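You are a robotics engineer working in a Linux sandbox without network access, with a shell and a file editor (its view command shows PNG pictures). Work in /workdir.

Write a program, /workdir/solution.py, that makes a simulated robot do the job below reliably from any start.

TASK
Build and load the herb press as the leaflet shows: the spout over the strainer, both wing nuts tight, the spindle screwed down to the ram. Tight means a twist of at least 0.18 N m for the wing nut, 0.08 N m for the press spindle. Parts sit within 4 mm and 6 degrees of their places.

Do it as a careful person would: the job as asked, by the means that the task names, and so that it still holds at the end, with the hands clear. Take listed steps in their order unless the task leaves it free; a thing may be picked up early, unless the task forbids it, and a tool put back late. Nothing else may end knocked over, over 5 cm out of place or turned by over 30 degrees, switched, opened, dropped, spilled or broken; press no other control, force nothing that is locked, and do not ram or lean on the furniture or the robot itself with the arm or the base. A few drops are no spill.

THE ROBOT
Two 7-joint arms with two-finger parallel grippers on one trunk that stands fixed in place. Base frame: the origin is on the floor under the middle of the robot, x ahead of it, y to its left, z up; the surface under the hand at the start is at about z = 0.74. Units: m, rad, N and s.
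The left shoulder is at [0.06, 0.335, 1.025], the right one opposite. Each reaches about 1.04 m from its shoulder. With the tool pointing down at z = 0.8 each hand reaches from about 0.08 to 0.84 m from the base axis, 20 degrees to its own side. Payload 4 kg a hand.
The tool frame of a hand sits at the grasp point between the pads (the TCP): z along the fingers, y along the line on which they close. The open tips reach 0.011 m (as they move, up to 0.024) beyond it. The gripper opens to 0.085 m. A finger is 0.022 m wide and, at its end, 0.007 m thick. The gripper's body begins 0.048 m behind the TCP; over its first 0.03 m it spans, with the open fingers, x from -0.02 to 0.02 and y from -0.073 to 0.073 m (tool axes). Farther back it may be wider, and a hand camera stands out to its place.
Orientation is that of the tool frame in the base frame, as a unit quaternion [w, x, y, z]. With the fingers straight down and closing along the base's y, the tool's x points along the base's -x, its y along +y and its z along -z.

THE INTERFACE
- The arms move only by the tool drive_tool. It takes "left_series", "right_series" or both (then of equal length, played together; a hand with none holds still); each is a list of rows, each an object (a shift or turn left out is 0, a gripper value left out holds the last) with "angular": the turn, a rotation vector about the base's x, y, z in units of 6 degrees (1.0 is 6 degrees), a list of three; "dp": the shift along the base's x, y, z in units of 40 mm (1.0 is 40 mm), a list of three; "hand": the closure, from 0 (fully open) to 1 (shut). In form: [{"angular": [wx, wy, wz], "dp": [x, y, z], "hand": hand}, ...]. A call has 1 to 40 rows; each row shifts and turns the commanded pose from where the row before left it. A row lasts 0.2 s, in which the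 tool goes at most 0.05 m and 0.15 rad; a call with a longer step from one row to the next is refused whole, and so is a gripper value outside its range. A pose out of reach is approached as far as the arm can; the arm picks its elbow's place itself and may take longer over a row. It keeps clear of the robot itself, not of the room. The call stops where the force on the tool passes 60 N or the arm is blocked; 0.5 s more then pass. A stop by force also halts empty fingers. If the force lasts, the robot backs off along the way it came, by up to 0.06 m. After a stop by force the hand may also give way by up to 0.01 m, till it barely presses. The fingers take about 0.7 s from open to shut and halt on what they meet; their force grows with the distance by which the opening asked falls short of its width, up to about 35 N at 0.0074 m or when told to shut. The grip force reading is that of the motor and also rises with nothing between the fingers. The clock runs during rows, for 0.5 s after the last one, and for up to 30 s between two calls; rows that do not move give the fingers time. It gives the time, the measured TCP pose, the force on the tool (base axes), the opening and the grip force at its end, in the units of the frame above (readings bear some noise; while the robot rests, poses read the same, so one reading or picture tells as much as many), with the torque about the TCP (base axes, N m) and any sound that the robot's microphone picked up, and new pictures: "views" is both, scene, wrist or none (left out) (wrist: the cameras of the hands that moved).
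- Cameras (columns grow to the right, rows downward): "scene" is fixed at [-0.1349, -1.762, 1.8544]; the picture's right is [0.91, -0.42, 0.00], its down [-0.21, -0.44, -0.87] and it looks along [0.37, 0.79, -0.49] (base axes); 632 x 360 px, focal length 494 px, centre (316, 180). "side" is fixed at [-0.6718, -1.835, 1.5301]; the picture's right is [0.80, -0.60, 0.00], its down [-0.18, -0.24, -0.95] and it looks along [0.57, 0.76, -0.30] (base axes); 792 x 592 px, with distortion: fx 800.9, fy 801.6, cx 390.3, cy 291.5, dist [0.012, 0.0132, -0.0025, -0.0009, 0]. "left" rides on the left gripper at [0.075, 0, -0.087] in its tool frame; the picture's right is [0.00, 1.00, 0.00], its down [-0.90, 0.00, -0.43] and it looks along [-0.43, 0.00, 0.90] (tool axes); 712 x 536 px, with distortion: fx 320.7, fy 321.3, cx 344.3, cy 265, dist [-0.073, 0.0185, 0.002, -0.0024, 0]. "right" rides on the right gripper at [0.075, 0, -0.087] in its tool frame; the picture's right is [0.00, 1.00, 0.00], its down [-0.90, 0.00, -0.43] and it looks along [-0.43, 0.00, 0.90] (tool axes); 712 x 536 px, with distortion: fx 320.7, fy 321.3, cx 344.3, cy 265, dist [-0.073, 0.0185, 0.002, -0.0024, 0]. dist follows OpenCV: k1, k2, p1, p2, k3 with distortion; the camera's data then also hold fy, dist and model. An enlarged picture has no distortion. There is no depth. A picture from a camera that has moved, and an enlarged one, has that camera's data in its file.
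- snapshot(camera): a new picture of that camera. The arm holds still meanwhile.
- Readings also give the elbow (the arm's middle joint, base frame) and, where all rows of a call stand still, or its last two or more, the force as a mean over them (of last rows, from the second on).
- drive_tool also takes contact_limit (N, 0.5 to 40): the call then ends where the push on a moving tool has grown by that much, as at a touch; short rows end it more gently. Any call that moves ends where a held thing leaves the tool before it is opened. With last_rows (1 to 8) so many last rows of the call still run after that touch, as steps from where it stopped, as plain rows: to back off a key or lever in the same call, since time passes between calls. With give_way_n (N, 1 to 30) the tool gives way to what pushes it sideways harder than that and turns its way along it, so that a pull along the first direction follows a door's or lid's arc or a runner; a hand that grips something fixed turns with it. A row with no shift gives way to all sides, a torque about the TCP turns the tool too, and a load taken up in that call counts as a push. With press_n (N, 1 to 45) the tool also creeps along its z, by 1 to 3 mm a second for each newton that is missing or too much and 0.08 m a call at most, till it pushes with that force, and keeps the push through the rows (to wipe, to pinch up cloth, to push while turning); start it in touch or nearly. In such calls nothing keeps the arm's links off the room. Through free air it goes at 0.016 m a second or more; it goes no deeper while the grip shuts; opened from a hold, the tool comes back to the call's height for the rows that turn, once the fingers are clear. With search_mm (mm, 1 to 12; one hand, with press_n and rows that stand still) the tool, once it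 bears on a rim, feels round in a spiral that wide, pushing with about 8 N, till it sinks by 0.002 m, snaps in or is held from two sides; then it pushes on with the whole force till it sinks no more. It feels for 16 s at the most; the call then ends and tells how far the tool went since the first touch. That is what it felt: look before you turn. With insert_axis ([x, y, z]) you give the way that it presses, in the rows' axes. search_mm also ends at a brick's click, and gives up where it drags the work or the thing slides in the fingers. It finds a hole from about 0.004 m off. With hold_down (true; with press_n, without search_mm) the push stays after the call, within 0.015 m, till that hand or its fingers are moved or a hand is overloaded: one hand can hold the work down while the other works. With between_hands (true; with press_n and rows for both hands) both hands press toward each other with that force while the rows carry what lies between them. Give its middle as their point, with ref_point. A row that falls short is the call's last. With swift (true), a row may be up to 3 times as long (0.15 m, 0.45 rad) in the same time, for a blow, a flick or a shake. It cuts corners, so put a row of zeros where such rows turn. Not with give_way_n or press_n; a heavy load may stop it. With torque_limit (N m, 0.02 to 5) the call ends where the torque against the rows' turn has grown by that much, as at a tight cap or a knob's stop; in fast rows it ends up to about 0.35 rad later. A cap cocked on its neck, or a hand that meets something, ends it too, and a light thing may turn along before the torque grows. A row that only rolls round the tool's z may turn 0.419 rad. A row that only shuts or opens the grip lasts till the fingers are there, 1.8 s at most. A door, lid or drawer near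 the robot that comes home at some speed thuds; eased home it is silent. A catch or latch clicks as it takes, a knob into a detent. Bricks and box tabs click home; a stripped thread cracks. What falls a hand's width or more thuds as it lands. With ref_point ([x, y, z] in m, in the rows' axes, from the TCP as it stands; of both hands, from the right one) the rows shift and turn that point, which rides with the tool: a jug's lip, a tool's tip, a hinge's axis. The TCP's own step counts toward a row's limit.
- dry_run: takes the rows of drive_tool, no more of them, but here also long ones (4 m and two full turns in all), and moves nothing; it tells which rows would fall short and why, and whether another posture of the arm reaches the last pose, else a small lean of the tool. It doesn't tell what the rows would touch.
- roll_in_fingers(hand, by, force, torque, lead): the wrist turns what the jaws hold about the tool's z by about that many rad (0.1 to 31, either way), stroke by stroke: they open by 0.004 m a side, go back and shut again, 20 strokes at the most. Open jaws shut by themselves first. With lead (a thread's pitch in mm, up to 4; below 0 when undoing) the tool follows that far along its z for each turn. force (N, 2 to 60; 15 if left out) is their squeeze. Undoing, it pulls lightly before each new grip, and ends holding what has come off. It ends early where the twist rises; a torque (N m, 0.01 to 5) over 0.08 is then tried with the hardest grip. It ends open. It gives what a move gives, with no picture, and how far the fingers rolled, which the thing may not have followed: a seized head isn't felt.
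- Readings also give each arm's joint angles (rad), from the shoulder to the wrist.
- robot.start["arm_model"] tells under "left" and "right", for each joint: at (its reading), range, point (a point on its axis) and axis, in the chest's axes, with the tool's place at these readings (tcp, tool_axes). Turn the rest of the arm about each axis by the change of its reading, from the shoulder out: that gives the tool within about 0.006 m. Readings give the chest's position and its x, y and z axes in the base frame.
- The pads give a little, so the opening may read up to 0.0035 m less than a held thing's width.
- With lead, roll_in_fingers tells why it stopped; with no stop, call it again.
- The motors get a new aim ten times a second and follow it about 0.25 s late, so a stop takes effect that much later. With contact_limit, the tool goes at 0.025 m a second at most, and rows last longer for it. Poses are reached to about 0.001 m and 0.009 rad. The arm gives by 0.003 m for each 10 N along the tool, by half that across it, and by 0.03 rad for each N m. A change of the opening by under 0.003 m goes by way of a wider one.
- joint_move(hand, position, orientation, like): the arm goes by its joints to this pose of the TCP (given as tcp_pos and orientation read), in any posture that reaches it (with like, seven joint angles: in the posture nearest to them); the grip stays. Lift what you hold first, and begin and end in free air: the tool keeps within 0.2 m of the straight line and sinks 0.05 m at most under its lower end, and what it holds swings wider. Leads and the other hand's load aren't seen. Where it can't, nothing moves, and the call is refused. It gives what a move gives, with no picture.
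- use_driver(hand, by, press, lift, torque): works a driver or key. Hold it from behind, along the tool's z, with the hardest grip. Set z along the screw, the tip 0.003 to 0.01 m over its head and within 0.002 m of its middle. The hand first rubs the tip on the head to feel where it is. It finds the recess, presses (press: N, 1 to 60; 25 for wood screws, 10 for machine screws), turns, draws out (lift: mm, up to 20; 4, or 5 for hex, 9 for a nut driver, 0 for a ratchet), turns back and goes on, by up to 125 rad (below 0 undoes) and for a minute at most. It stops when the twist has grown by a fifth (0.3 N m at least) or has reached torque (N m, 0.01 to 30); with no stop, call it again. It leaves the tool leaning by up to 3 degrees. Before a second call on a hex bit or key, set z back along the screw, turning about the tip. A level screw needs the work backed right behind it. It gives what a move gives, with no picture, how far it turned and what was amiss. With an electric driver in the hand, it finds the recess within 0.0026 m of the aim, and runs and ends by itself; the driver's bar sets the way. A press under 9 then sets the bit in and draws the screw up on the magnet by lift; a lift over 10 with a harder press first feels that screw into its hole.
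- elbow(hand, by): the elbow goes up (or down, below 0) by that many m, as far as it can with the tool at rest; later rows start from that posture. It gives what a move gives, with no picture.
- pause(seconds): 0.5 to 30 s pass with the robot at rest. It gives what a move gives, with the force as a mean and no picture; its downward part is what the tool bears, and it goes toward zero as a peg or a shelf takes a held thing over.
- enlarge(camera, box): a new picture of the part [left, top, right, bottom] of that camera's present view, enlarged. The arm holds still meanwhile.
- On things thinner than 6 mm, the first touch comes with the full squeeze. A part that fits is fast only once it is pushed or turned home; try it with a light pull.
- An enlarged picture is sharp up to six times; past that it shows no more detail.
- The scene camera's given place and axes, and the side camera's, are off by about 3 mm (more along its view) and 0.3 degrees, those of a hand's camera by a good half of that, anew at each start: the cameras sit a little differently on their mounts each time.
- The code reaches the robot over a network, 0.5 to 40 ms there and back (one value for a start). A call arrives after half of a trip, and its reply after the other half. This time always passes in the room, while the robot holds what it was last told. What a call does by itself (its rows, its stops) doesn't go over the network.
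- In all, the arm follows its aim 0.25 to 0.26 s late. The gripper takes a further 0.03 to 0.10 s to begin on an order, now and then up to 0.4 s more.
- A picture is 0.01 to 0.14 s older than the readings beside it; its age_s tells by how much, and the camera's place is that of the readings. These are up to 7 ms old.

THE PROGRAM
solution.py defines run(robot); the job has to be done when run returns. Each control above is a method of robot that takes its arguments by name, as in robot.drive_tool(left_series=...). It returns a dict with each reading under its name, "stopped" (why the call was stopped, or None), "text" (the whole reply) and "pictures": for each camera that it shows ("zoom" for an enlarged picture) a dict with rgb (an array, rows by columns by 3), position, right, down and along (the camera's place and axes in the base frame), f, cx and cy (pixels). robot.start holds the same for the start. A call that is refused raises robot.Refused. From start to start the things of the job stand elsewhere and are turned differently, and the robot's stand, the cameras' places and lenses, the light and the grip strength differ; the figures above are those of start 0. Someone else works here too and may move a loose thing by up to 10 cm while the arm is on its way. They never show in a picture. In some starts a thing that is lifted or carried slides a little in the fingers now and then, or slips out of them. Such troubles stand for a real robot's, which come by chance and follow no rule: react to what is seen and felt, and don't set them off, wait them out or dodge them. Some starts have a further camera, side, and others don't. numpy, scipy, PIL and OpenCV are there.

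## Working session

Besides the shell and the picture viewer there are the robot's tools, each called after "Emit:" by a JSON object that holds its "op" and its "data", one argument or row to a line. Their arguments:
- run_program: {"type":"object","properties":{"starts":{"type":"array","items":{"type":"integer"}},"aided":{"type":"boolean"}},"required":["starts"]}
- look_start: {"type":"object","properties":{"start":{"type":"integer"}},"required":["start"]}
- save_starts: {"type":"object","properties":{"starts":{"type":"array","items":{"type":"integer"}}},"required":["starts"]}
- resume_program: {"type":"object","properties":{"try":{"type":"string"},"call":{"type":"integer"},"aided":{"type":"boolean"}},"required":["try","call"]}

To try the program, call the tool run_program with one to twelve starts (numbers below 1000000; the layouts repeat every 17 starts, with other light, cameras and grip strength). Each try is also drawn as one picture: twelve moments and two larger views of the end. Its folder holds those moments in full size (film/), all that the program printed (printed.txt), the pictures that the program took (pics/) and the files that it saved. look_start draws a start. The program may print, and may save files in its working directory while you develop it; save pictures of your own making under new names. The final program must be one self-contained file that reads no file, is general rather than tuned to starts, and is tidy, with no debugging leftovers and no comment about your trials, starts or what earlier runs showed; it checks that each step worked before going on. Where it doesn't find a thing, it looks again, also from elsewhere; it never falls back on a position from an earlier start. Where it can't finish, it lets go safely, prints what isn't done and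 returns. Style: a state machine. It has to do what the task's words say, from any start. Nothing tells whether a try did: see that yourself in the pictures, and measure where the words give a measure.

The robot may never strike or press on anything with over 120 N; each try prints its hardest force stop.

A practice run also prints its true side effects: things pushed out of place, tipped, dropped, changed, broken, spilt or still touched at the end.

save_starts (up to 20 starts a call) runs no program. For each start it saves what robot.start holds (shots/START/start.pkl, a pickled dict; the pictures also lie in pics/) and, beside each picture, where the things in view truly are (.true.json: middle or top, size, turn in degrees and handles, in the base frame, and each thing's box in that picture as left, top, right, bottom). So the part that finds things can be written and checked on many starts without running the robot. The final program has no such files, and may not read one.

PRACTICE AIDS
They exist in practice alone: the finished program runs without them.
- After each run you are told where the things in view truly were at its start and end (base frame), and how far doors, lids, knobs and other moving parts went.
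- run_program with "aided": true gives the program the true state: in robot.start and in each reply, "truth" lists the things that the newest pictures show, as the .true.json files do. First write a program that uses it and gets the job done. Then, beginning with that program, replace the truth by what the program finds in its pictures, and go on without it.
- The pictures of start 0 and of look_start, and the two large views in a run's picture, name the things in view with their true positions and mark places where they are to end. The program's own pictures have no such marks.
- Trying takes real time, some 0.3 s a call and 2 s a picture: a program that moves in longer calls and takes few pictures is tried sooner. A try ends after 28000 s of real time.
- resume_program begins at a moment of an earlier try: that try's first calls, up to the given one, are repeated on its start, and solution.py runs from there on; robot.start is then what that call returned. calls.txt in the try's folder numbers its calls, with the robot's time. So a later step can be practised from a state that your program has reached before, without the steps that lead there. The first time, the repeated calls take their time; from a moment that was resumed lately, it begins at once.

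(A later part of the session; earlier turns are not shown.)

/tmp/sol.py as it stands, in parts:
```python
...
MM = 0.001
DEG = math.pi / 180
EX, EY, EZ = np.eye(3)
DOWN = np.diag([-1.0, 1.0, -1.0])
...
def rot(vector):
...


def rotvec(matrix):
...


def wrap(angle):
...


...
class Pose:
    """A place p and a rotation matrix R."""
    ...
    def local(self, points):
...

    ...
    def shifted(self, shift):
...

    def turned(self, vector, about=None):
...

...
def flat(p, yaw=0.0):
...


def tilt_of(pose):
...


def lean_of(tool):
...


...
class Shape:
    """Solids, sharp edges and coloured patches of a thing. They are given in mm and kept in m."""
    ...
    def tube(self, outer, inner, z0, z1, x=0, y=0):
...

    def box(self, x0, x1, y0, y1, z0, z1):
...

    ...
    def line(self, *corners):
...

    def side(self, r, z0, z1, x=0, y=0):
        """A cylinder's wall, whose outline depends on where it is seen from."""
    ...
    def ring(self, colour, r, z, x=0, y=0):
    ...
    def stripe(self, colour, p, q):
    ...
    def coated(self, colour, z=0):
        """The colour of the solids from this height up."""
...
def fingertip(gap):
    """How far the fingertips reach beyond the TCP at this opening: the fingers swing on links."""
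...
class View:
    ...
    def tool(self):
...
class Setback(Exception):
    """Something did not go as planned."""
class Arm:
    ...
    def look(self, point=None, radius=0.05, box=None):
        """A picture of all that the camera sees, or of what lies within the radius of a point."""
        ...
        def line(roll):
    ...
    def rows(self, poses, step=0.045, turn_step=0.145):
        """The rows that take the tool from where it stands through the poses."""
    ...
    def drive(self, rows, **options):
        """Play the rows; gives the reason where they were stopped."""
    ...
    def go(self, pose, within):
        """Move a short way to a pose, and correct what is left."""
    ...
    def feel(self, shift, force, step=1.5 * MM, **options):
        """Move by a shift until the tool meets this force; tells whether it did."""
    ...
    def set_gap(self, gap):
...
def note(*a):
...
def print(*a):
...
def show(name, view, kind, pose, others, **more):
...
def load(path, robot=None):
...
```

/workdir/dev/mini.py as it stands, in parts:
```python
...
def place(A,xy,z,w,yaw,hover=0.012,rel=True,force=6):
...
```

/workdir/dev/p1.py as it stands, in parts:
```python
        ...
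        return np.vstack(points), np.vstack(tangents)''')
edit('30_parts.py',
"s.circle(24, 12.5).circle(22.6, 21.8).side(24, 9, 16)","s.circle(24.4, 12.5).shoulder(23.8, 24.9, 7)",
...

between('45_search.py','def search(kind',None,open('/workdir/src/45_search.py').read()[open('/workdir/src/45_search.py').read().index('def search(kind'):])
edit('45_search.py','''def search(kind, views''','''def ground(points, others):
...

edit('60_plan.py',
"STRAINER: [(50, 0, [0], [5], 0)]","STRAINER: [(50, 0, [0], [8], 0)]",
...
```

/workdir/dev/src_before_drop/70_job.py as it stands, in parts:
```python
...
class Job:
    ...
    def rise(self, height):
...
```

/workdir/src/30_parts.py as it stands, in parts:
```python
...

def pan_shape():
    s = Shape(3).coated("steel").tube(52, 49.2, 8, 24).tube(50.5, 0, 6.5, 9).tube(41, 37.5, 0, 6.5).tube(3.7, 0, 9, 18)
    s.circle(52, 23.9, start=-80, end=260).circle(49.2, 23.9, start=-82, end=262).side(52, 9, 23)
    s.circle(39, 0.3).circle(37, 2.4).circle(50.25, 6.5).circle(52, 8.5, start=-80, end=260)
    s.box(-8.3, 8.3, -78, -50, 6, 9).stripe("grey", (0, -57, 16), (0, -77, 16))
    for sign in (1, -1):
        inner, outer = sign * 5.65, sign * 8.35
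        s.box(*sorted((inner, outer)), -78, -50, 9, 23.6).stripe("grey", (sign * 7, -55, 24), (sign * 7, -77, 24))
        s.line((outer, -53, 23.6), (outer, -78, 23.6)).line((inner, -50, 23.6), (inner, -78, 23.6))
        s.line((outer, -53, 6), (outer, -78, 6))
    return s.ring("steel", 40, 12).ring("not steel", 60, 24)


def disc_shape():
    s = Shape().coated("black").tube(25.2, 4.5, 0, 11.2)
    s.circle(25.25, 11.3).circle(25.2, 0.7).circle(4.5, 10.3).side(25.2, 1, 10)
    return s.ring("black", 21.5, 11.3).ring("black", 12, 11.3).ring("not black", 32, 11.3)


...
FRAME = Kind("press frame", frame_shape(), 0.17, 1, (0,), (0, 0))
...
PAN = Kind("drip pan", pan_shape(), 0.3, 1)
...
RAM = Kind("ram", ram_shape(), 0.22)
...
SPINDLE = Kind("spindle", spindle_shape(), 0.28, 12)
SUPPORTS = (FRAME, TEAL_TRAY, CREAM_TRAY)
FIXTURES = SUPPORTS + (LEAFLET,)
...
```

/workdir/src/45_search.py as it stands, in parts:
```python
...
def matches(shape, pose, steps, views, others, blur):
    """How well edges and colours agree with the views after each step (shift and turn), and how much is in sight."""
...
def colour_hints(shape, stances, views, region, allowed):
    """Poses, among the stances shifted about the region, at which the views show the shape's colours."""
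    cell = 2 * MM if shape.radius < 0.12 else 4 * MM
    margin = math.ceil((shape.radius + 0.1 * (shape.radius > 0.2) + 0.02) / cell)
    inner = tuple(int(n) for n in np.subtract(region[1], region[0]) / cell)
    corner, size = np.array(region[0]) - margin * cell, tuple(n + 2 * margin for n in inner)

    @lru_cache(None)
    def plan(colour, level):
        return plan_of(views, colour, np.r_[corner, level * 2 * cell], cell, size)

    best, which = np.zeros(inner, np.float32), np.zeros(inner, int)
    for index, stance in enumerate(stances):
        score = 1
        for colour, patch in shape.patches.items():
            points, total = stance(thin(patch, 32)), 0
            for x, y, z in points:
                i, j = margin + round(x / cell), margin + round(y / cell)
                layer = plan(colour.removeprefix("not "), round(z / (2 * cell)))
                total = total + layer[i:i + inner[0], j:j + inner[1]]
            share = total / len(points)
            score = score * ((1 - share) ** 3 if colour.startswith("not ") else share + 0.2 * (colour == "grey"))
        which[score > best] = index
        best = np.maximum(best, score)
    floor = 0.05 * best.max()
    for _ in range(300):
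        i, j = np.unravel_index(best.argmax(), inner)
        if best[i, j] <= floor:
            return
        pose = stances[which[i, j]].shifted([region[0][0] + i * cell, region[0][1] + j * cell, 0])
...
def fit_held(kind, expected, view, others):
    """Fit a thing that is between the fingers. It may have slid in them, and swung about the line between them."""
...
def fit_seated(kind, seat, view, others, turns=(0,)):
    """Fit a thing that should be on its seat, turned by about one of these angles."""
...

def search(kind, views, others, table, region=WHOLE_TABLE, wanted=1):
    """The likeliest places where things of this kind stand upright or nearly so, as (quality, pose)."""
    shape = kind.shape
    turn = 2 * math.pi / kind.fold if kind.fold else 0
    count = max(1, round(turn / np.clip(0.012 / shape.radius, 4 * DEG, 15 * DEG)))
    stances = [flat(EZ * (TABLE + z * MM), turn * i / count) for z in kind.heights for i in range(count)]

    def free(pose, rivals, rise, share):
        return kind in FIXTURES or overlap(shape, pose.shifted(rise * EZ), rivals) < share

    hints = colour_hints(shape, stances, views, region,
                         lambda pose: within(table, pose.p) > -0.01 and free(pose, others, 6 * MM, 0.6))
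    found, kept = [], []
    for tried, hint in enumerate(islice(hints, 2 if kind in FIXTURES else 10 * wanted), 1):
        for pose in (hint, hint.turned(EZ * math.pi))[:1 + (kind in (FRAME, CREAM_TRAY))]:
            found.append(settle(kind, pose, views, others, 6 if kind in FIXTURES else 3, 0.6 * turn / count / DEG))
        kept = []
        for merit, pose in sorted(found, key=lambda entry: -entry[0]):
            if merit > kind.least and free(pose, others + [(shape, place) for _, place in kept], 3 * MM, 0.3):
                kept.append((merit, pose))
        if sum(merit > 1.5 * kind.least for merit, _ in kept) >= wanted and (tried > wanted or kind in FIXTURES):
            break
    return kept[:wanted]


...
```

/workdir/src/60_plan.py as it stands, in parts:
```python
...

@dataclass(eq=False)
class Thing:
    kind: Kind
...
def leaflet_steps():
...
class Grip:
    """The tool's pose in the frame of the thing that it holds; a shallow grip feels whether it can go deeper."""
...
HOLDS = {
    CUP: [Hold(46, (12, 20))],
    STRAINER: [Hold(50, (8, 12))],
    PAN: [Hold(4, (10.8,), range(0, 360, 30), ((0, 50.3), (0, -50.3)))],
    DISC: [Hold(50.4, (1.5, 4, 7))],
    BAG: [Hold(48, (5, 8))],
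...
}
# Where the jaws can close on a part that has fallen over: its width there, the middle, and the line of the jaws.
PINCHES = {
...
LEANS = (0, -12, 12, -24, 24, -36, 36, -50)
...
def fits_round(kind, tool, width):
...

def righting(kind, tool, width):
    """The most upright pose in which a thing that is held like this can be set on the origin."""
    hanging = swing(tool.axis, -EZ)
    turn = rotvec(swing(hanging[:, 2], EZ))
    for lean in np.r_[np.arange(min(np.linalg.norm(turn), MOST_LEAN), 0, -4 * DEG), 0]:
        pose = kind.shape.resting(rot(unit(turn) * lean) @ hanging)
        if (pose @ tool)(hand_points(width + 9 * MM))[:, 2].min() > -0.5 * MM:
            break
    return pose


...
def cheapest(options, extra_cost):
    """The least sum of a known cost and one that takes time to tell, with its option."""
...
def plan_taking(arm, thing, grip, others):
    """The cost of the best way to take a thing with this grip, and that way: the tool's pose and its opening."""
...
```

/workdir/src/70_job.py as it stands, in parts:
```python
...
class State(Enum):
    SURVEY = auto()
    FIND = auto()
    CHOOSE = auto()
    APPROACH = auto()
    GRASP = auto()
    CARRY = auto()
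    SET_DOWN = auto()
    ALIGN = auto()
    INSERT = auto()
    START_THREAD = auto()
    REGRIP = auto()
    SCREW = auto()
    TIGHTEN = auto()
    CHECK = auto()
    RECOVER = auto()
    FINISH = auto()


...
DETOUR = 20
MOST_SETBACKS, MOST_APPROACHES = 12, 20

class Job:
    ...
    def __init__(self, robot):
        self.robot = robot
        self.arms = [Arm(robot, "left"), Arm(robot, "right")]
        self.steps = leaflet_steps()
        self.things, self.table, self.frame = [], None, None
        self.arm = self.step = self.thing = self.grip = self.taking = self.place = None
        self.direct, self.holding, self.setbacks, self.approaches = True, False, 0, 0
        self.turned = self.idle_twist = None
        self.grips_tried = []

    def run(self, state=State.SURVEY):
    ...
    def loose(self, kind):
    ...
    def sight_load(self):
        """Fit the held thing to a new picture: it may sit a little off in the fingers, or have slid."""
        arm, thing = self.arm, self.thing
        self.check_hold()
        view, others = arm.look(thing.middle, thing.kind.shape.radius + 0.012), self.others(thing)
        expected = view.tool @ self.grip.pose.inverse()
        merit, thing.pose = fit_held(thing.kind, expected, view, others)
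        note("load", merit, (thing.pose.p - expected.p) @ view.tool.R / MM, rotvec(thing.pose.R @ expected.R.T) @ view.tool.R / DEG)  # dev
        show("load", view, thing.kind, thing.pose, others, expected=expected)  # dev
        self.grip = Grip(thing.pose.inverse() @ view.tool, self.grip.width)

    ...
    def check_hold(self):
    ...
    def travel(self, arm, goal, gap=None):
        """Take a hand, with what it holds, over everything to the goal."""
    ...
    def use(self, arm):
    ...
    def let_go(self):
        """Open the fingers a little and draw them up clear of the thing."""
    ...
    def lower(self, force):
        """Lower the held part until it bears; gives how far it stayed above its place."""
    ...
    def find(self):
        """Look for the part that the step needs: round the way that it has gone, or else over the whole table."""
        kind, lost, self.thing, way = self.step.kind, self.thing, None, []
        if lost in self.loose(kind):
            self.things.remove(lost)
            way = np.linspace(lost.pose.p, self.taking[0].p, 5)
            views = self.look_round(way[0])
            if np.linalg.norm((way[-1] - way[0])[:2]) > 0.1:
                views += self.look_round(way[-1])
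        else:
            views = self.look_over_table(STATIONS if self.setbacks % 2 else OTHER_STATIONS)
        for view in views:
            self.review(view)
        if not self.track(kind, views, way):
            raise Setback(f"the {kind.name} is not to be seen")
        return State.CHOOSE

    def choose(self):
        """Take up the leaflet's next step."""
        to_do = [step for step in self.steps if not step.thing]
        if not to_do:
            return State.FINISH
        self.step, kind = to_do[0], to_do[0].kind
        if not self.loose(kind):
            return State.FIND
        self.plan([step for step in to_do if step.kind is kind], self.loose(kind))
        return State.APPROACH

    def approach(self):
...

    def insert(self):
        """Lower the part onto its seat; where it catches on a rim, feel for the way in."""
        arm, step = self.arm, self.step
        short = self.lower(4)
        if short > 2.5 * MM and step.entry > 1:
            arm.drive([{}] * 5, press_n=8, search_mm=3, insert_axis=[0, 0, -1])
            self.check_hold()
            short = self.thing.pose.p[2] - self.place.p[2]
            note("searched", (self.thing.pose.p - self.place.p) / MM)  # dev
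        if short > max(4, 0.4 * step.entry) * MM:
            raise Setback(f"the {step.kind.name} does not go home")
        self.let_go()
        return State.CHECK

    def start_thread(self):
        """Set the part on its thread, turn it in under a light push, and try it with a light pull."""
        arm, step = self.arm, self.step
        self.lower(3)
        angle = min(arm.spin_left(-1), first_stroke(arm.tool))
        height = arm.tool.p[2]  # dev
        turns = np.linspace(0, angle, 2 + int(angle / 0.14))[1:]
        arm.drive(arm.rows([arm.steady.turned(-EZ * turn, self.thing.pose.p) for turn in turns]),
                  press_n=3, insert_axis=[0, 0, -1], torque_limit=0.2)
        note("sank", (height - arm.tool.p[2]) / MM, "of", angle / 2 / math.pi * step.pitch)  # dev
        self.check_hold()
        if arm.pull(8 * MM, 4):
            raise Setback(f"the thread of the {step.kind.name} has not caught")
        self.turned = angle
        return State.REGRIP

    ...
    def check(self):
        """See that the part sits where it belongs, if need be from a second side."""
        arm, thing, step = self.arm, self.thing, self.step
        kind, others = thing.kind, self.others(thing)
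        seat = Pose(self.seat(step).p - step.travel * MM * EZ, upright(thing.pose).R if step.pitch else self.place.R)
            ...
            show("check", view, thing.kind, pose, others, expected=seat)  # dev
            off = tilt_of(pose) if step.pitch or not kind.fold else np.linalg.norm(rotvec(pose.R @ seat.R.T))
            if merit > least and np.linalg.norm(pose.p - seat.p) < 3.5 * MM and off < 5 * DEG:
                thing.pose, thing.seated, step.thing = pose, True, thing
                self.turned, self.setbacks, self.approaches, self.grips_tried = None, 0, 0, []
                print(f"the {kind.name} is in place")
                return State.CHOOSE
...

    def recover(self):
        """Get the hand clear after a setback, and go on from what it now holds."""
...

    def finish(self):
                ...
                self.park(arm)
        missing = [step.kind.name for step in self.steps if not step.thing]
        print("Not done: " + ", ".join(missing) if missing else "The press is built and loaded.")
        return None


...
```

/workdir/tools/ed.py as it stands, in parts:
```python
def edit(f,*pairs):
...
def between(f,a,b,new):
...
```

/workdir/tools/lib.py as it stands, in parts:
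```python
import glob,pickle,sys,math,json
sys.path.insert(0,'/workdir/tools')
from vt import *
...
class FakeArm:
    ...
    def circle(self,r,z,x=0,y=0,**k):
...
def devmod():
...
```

View /workdir/view/sheet.png

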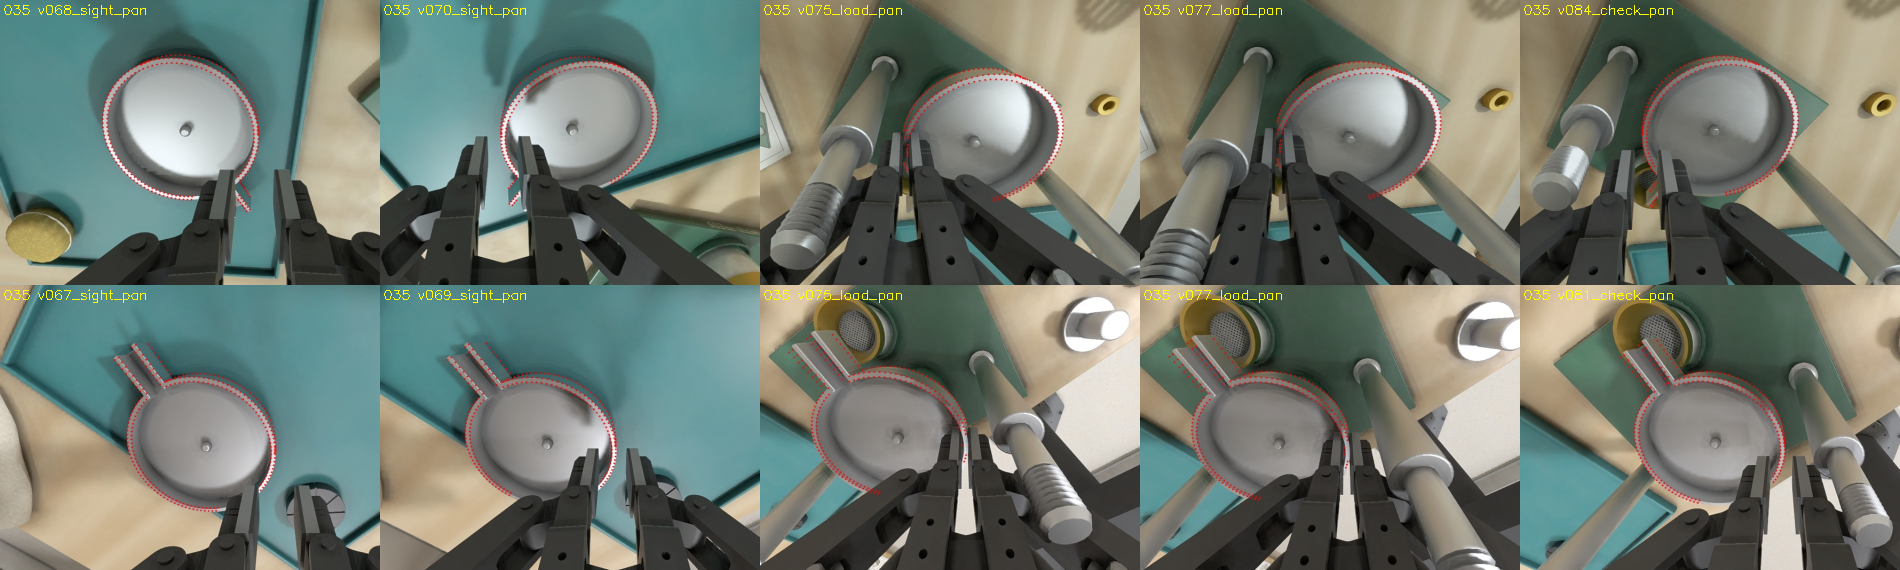

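```bash
cd /workdir; python - <<'E'
import sys; sys.path.insert(0,'/workdir/tools')
from ed import *
between('30_parts.py','def pan_shape():','def disc_shape','''def spout_shape():
    s = Shape(3).box(-8.3, 8.3, -78, -50, 6, 9).stripe("grey", (0, -57, 16), (0, -77, 16))
    for sign in (1, -1):
        inner, outer = sign * 5.65, sign * 8.35
        s.box(*sorted((inner, outer)), -78, -50, 9, 23.6).stripe("grey", (sign * 7, -55, 24), (sign * 7, -77, 24))
        s.line((outer, -53, 23.6), (outer, -78, 23.6)).line((inner, -50, 23.6), (inner, -78, 23.6))
        s.line((outer, -53, 6), (outer, -78, 6))
    return s


def pan_shape():
    s = spout_shape().coated("steel")
    s.tube(52, 49.2, 8, 24).tube(50.5, 0, 6.5, 9).tube(41, 37.5, 0, 6.5).tube(3.7, 0, 9, 18)
    s.circle(52, 23.9, start=-80, end=260).circle(49.2, 23.9, start=-82, end=262).side(52, 9, 23)
    s.circle(39, 0.3).circle(37, 2.4).circle(50.25, 6.5).circle(52, 8.5, start=-80, end=260)
    return s.ring("steel", 40, 12).ring("not steel", 60, 24)


''')
edit('30_parts.py','''SUPPORTS = (FRAME''','''SPOUT = spout_shape()
SUPPORTS = (FRAME''')
edit('45_search.py','''def search(kind, views''','''def follow_spout(pose, view, others, most):
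    """The pan's pose, turned by so many degrees at most to where the view shows its spout; None if it does not."""
    turns, lever = np.outer(np.arange(-most, most, 0.4) * DEG, pose.axis), pose.R @ SPOUT.middle
    steps = np.c_[Rotation.from_rotvec(turns).apply(lever) - lever, turns]
    edges, _, sight = matches(SPOUT, pose, steps, [view], others, 0.3 * MM)
    note("   spout", sight, edges.max(), (edges.argmax() * 0.4 - most), edges[abs(np.arange(len(edges)) - edges.argmax()) > 3].max())  # dev
    return pose.turned(turns[edges.argmax()]) if sight > 0.7 and edges.max() > 0.4 else None


def search(kind, views''')
between('60_plan.py','''@lru_cache(None)
def grips(kind):''','def righting(','''@lru_cache(None)
def grips(kind, holds=None):
    found = []
    for hold in holds or HOLDS[kind]:
        width = hold.width * MM
        for heading, (x, y), height, lean in product(hold.headings, hold.places, hold.heights, LEANS):
            rank, turn, sin = hold.heights.index(height), rot(-EY * lean * DEG) @ DOWN, math.sin(lean * DEG)
            tips = np.array([x + 12 * sin, y, height + 11 * abs(sin)]) * MM
            pose = flat((0, 0, 0), heading * DEG) @ Pose(tips - fingertip(width) * turn[:, 2], turn)
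            if fits_round(kind, pose, width):
                found.append(Grip(pose, width, hold.cost + 2.5 * rank + (lean / 17) ** 2, 1.5 * MM * bool(rank)))
    return found


''')
edit('60_plan.py','''@dataclass
class Hold:''','''@dataclass(frozen=True)
class Hold:''','''# Where the jaws can close''','''SPOUT_HOLDS = (Hold(16.6, (11,), (90,), ((-69, 0),)), Hold(16.6, (11,), (270,), ((69, 0),)))
# Where the jaws can close''')
edit('70_job.py','''    CHECK = auto()
''','''    CHECK = auto()
    AIM_SPOUT = auto()
''',
'''MOST_SETBACKS, MOST_APPROACHES = 12, 20''','''MOST_SETBACKS, MOST_APPROACHES, MOST_SPOUT_LOOKS = 12, 20, 4''',
'''        self.grips_tried = []
''','''        self.grips_tried, self.spout_true, self.spout_looks = [], False, 0
''',
'''        merit, thing.pose = fit_held(thing.kind, expected, view, others)
''','''        merit, thing.pose = fit_held(thing.kind, expected, view, others)
        if thing.kind is PAN:
            thing.pose = follow_spout(thing.pose, view, others, 8) or thing.pose
''',
'''        kind, lost, self.thing, way = self.step.kind, self.thing, None, []
''','''        kind, lost, way = self.step.kind, self.thing, []
        self.thing, self.spout_true = None, False
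''',
'''            return State.FINISH
        self.step, kind = to_do[0], to_do[0].kind
        if not self.loose(kind):
            return State.FIND
''','''            return State.FINISH
        self.step, kind = to_do[0], to_do[0].kind
        if not self.loose(kind):
            return State.FIND
        if self.pan_step.thing and not self.spout_true and self.spout_looks < MOST_SPOUT_LOOKS:
            return State.AIM_SPOUT
''',
'''        self.steps = leaflet_steps()
''','''        self.steps = leaflet_steps()
        self.pan_step = next(step for step in self.steps if step.kind is PAN)
''',
'''            off = tilt_of(pose) if step.pitch or not kind.fold else np.linalg.norm(rotvec(pose.R @ seat.R.T))
            if merit > least and np.linalg.norm(pose.p - seat.p) < 3.5 * MM and off < 5 * DEG:
''','''            if merit > least and np.linalg.norm(pose.p - seat.p) < 3.5 * MM and tilt_of(pose) < 5 * DEG:
''',
'''                self.turned, self.setbacks, self.approaches, self.grips_tried = None, 0, 0, []
''','''                self.turned, self.grips_tried = None, []
                self.setbacks = self.approaches = self.spout_looks = 0
                self.spout_true = self.spout_true and kind is not RAM
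''',
'''    def recover(self):''','''    def aim_spout(self):
        """See that the spout points over the strainer. If the pan has turned, take it by the spout and turn it back."""
        pan, seat = self.pan_step.thing, self.seat(self.pan_step)
        others = self.others(pan)
        self.spout_looks += 1
        options = [(grip.cost + 2 * self.grips_tried.count(grip) + 2 * (arm is not self.arm), (arm, grip))
                   for arm, grip in product(self.arms, grips(PAN, SPOUT_HOLDS))]
        cost, option = cheapest(options, lambda option: plan_taking(option[0], pan, option[1], others)[0])
        if cost == math.inf:
            raise Setback("there is no way to the spout")
        arm, grip = option
        opening = grip.width + 14 * MM
        self.use(arm)
        self.travel(arm, (pan.pose @ grip.pose).shifted(0.06 * EZ), opening)
        view = arm.look(pan.middle, PAN.shape.radius)
        pose = follow_spout(fit_seated(PAN, pan.pose, view, others)[1], view, others, 25)
        show("spout", view, PAN, pose or pan.pose, others)  # dev
        if pose is None:
            self.grips_tried.append(grip)
            raise Setback("the spout is not to be seen")
        pan.pose = flat([*pose.p[:2], seat.p[2]], pose.yaw)
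        note("spout", arm.hand, cost, grip.cost, (pose.p - seat.p) / MM, wrap(pose.yaw - seat.yaw) / DEG)  # dev
        self.spout_true = abs(wrap(pose.yaw - seat.yaw)) < (1.5 + 0.5 * self.spout_looks) * DEG
        if not self.spout_true:
            arm.go((pan.pose @ grip.pose).shifted(0.018 * EZ), 1 * MM)
            if not arm.feel(-0.018 * EZ, 3):
                arm.set_gap(grip.width - 2 * MM)
                arm.drive(arm.rows([(seat @ grip.pose).shifted(EZ * (arm.tool.p - seat(grip.pose.p)))], 1 * MM),
                          contact_limit=8)
                arm.set_gap(opening)
            arm.rise(0.04)
        return State.CHOOSE

    def recover(self):''',
'''        missing = [step.kind.name for step in self.steps if not step.thing]
''','''        missing = [step.kind.name for step in self.steps if not step.thing]
        missing += ["spout over the strainer"] * (not self.spout_true)
''')
between('70_job.py','''    def insert(self):''','''    def start_thread''','''    def insert(self):
        """Lower the part onto its seat. Where it catches on a rim, aim anew, and then feel for the way in."""
        arm, step = self.arm, self.step
        goal, snug = self.place @ self.grip.pose, np.clip(0.3 * step.entry, 2.5, 6) * MM
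        short = self.lower(4)
        for _ in range(2):
            if short > snug and np.linalg.norm((goal.p - arm.tool.p)[:2]) > 0.7 * MM:
                arm.go(goal.shifted((short + 2 * MM) * EZ), 0.4 * MM)
                short = self.lower(4)
        if short > snug and step.entry > 1:
            self.spout_true = False
            arm.drive([{}] * 5, press_n=8, search_mm=3, insert_axis=[0, 0, -1])
            self.check_hold()
            short = self.thing.pose.p[2] - self.place.p[2]
            note("searched", (self.thing.pose.p - self.place.p) / MM)  # dev
        if short > snug + 1.5 * MM:
            raise Setback(f"the {step.kind.name} does not go home")
        off_middle = (self.frame.pose(np.array([*step.spot, 0]) * MM) - self.thing.pose.p) * [1, 1, 0]
        if step.guide and np.linalg.norm(off_middle) > 1.5 * MM:
            arm.feel(0.7 * off_middle, 5, 0.5 * MM)
            note("centred", off_middle / MM)  # dev
        self.let_go()
        return State.CHECK

''')
E
cat > dev/t49.py <<'E'
import sys; sys.path.insert(0,'/workdir/tools')
from lib import *
S=devmod(); MM,DEG=S.MM,S.DEG
print([(round(S.lean_of(g.pose)/DEG),g.pose.p.round(3)) for g in S.grips(S.PAN,S.SPOUT_HOLDS)])
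L=[]; S.note=lambda *a: L.append('%.1f %.2f %+.1f /%.2f'%a[1:])
for g in sys.argv[1:]:
    L.clear()
    for f in sorted(glob.glob('/workdir/runs/%s/v*_*.pkl'%g)):
        if not ('_pan' in f and 'sight' not in f or '_frame' in f): continue
        d=S.load(f); v=d['view']; O=d['others']+[(d['kind'],d['pose'])]
        fr=[p for k,p in O if k is S.FRAME][0]; pan=[p for k,p in O if k is S.PAN][0]
        if '_frame' in f and np.linalg.norm(fr.local(pan.p)-[0,.028,.058])>.005: continue
        others=[(k.shape,p) for k,p in O if k is not S.PAN]
        S.follow_spout(pan,v,others,25)
    print(g[4:],' | '.join(L))
E
python dev/t49.py 035_start53 035_start56 035_start55 033_start27 033_start30 035_start58
```

```text
[(0, array([-0.   , -0.069,  0.035])), (12, array([-0.   , -0.066,  0.037])), (12, array([-0.   , -0.072,  0.037])), (24, array([-0.   , -0.064,  0.038])), (24, array([-0.   , -0.074,  0.038])), (36, array([-0.   , -0.062,  0.037])), (36, array([-0.   , -0.076,  0.037])), (50, array([-0.   , -0.06 ,  0.035])), (0, array([-0.   , -0.069,  0.035])), (12, array([-0.   , -0.072,  0.037])), (12, array([-0.   , -0.066,  0.037])), (24, array([-0.   , -0.074,  0.038])), (24, array([-0.   , -0.064,  0.038])), (36, array([-0.   , -0.076,  0.037])), (36, array([-0.   , -0.062,  0.037])), (50, array([-0.   , -0.078,  0.035]))]
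start53 0.0 0.00 -25.0 /0.00 | 0.0 0.00 -25.0 /0.00 | 0.4 0.61 -2.2 /0.30 | 1.0 0.82 -2.2 /0.41 | 0.0 0.00 -25.0 /0.00 | 0.0 0.00 -25.0 /0.00 | 1.0 0.82 -8.6 /0.51 | 1.0 0.71 -9.4 /0.46 | 1.0 0.77 -8.6 /0.48 | 1.0 0.51 -8.6 /0.22 | 0.0 0.00 -25.0 /0.00 | 1.0 0.74 -8.2 /0.45 | 1.0 0.70 -8.6 /0.48
start56 1.0 0.60 -3.0 /0.32 | 1.0 0.55 -2.6 /0.26 | 1.0 0.69 -2.2 /0.37 | 1.0 0.78 -1.4 /0.38 | 1.0 0.69 -2.6 /0.48 | 1.0 0.67 -1.8 /0.59 | 1.0 0.81 -4.2 /0.38 | 1.0 0.72 -5.0 /0.40 | 1.0 0.75 -4.6 /0.48 | 1.0 0.78 -4.6 /0.36 | 0.0 0.00 -25.0 /0.00 | 1.0 0.79 -5.4 /0.52 | 0.0 0.00 -25.0 /0.00
start55 1.0 0.59 -0.2 /0.30 | 1.0 0.56 -0.2 /0.23 | 1.0 0.64 -2.2 /0.33 | 1.0 0.64 -2.6 /0.40 | 1.0 0.76 -2.2 /0.38 | 1.0 0.80 -1.8 /0.46 | 1.0 0.78 -3.0 /0.53 | 1.0 0.70 -2.6 /0.36 | 1.0 0.75 -2.6 /0.38 | 1.0 0.55 -3.0 /0.41 | 0.9 0.74 -3.0 /0.49 | 0.0 0.00 -25.0 /0.00 | 1.0 0.79 -3.4 /0.54 | 0.0 0.00 -25.0 /0.00
start27 0.0 0.00 -25.0 /0.00 | 0.0 0.00 -25.0 /0.00 | 0.3 0.53 +1.8 /0.28 | 0.0 0.00 -25.0 /0.00 | 0.0 0.00 -25.0 /0.00 | 1.0 0.78 +1.0 /0.39 | 1.0 0.51 +1.8 /0.41 | 1.0 0.70 +2.2 /0.46 | 1.0 0.71 +1.4 /0.44 | 1.0 0.69 +1.8 /0.45 | 1.0 0.72 +1.8 /0.37 | 1.0 0.79 +2.2 /0.41 | 1.0 0.77 +1.8 /0.49
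start30 1.0 0.43 -1.8 /0.21 | 1.0 0.50 -2.2 /0.20 | 1.0 0.61 -2.2 /0.36 | 0.0 0.00 -25.0 /0.00 | 1.0 0.77 -1.0 /0.49 | 0.0 0.00 -25.0 /0.00 | 0.0 0.00 -25.0 /0.00 | 1.0 0.75 -1.8 /0.35 | 1.0 0.85 -2.2 /0.53 | 1.0 0.80 -1.8 /0.51 | 1.0 0.67 -1.8 /0.49 | 1.0 0.77 -2.2 /0.34 | 0.9 0.86 -1.8 /0.43 | 1.0 0.75 -2.2 /0.46 | 1.0 0.79 -1.8 /0.57
start58 0.0 0.00 -25.0 /0.00 | 0.0 0.00 -25.0 /0.00 | 0.8 0.74 -0.2 /0.46 | 0.0 0.00 -25.0 /0.00 | 0.0 0.00 -25.0 /0.00 | 0.0 0.00 -25.0 /0.00 | 1.0 0.77 -1.0 /0.45 | 1.0 0.80 -0.6 /0.47 | 1.0 0.70 -1.0 /0.44 | 1.0 0.67 -0.6 /0.35 | 1.0 0.72 -1.0 /0.45 | 1.0 0.76 -1.4 /0.50 | 1.0 0.81 -1.0 /0.51
```

```bash
cd /workdir; wc -l src/*.py; python tools/mk.py; ls runs | tail -8; free -m
```

```text
   109 src/10_geom.py
   219 src/20_shapes.py
   202 src/30_parts.py
   207 src/40_view.py
   342 src/45_search.py
   202 src/50_arm.py
   270 src/60_plan.py
   645 src/70_job.py
  2196 total
2286 lines
034_start41
034_start42
034_start43
035_start53
035_start54
035_start55
035_start56
035_start58
               total        used        free      shared  buff/cache   available
Mem:            3987         373        3503          13         347        3614
Swap:              0           0           0
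```

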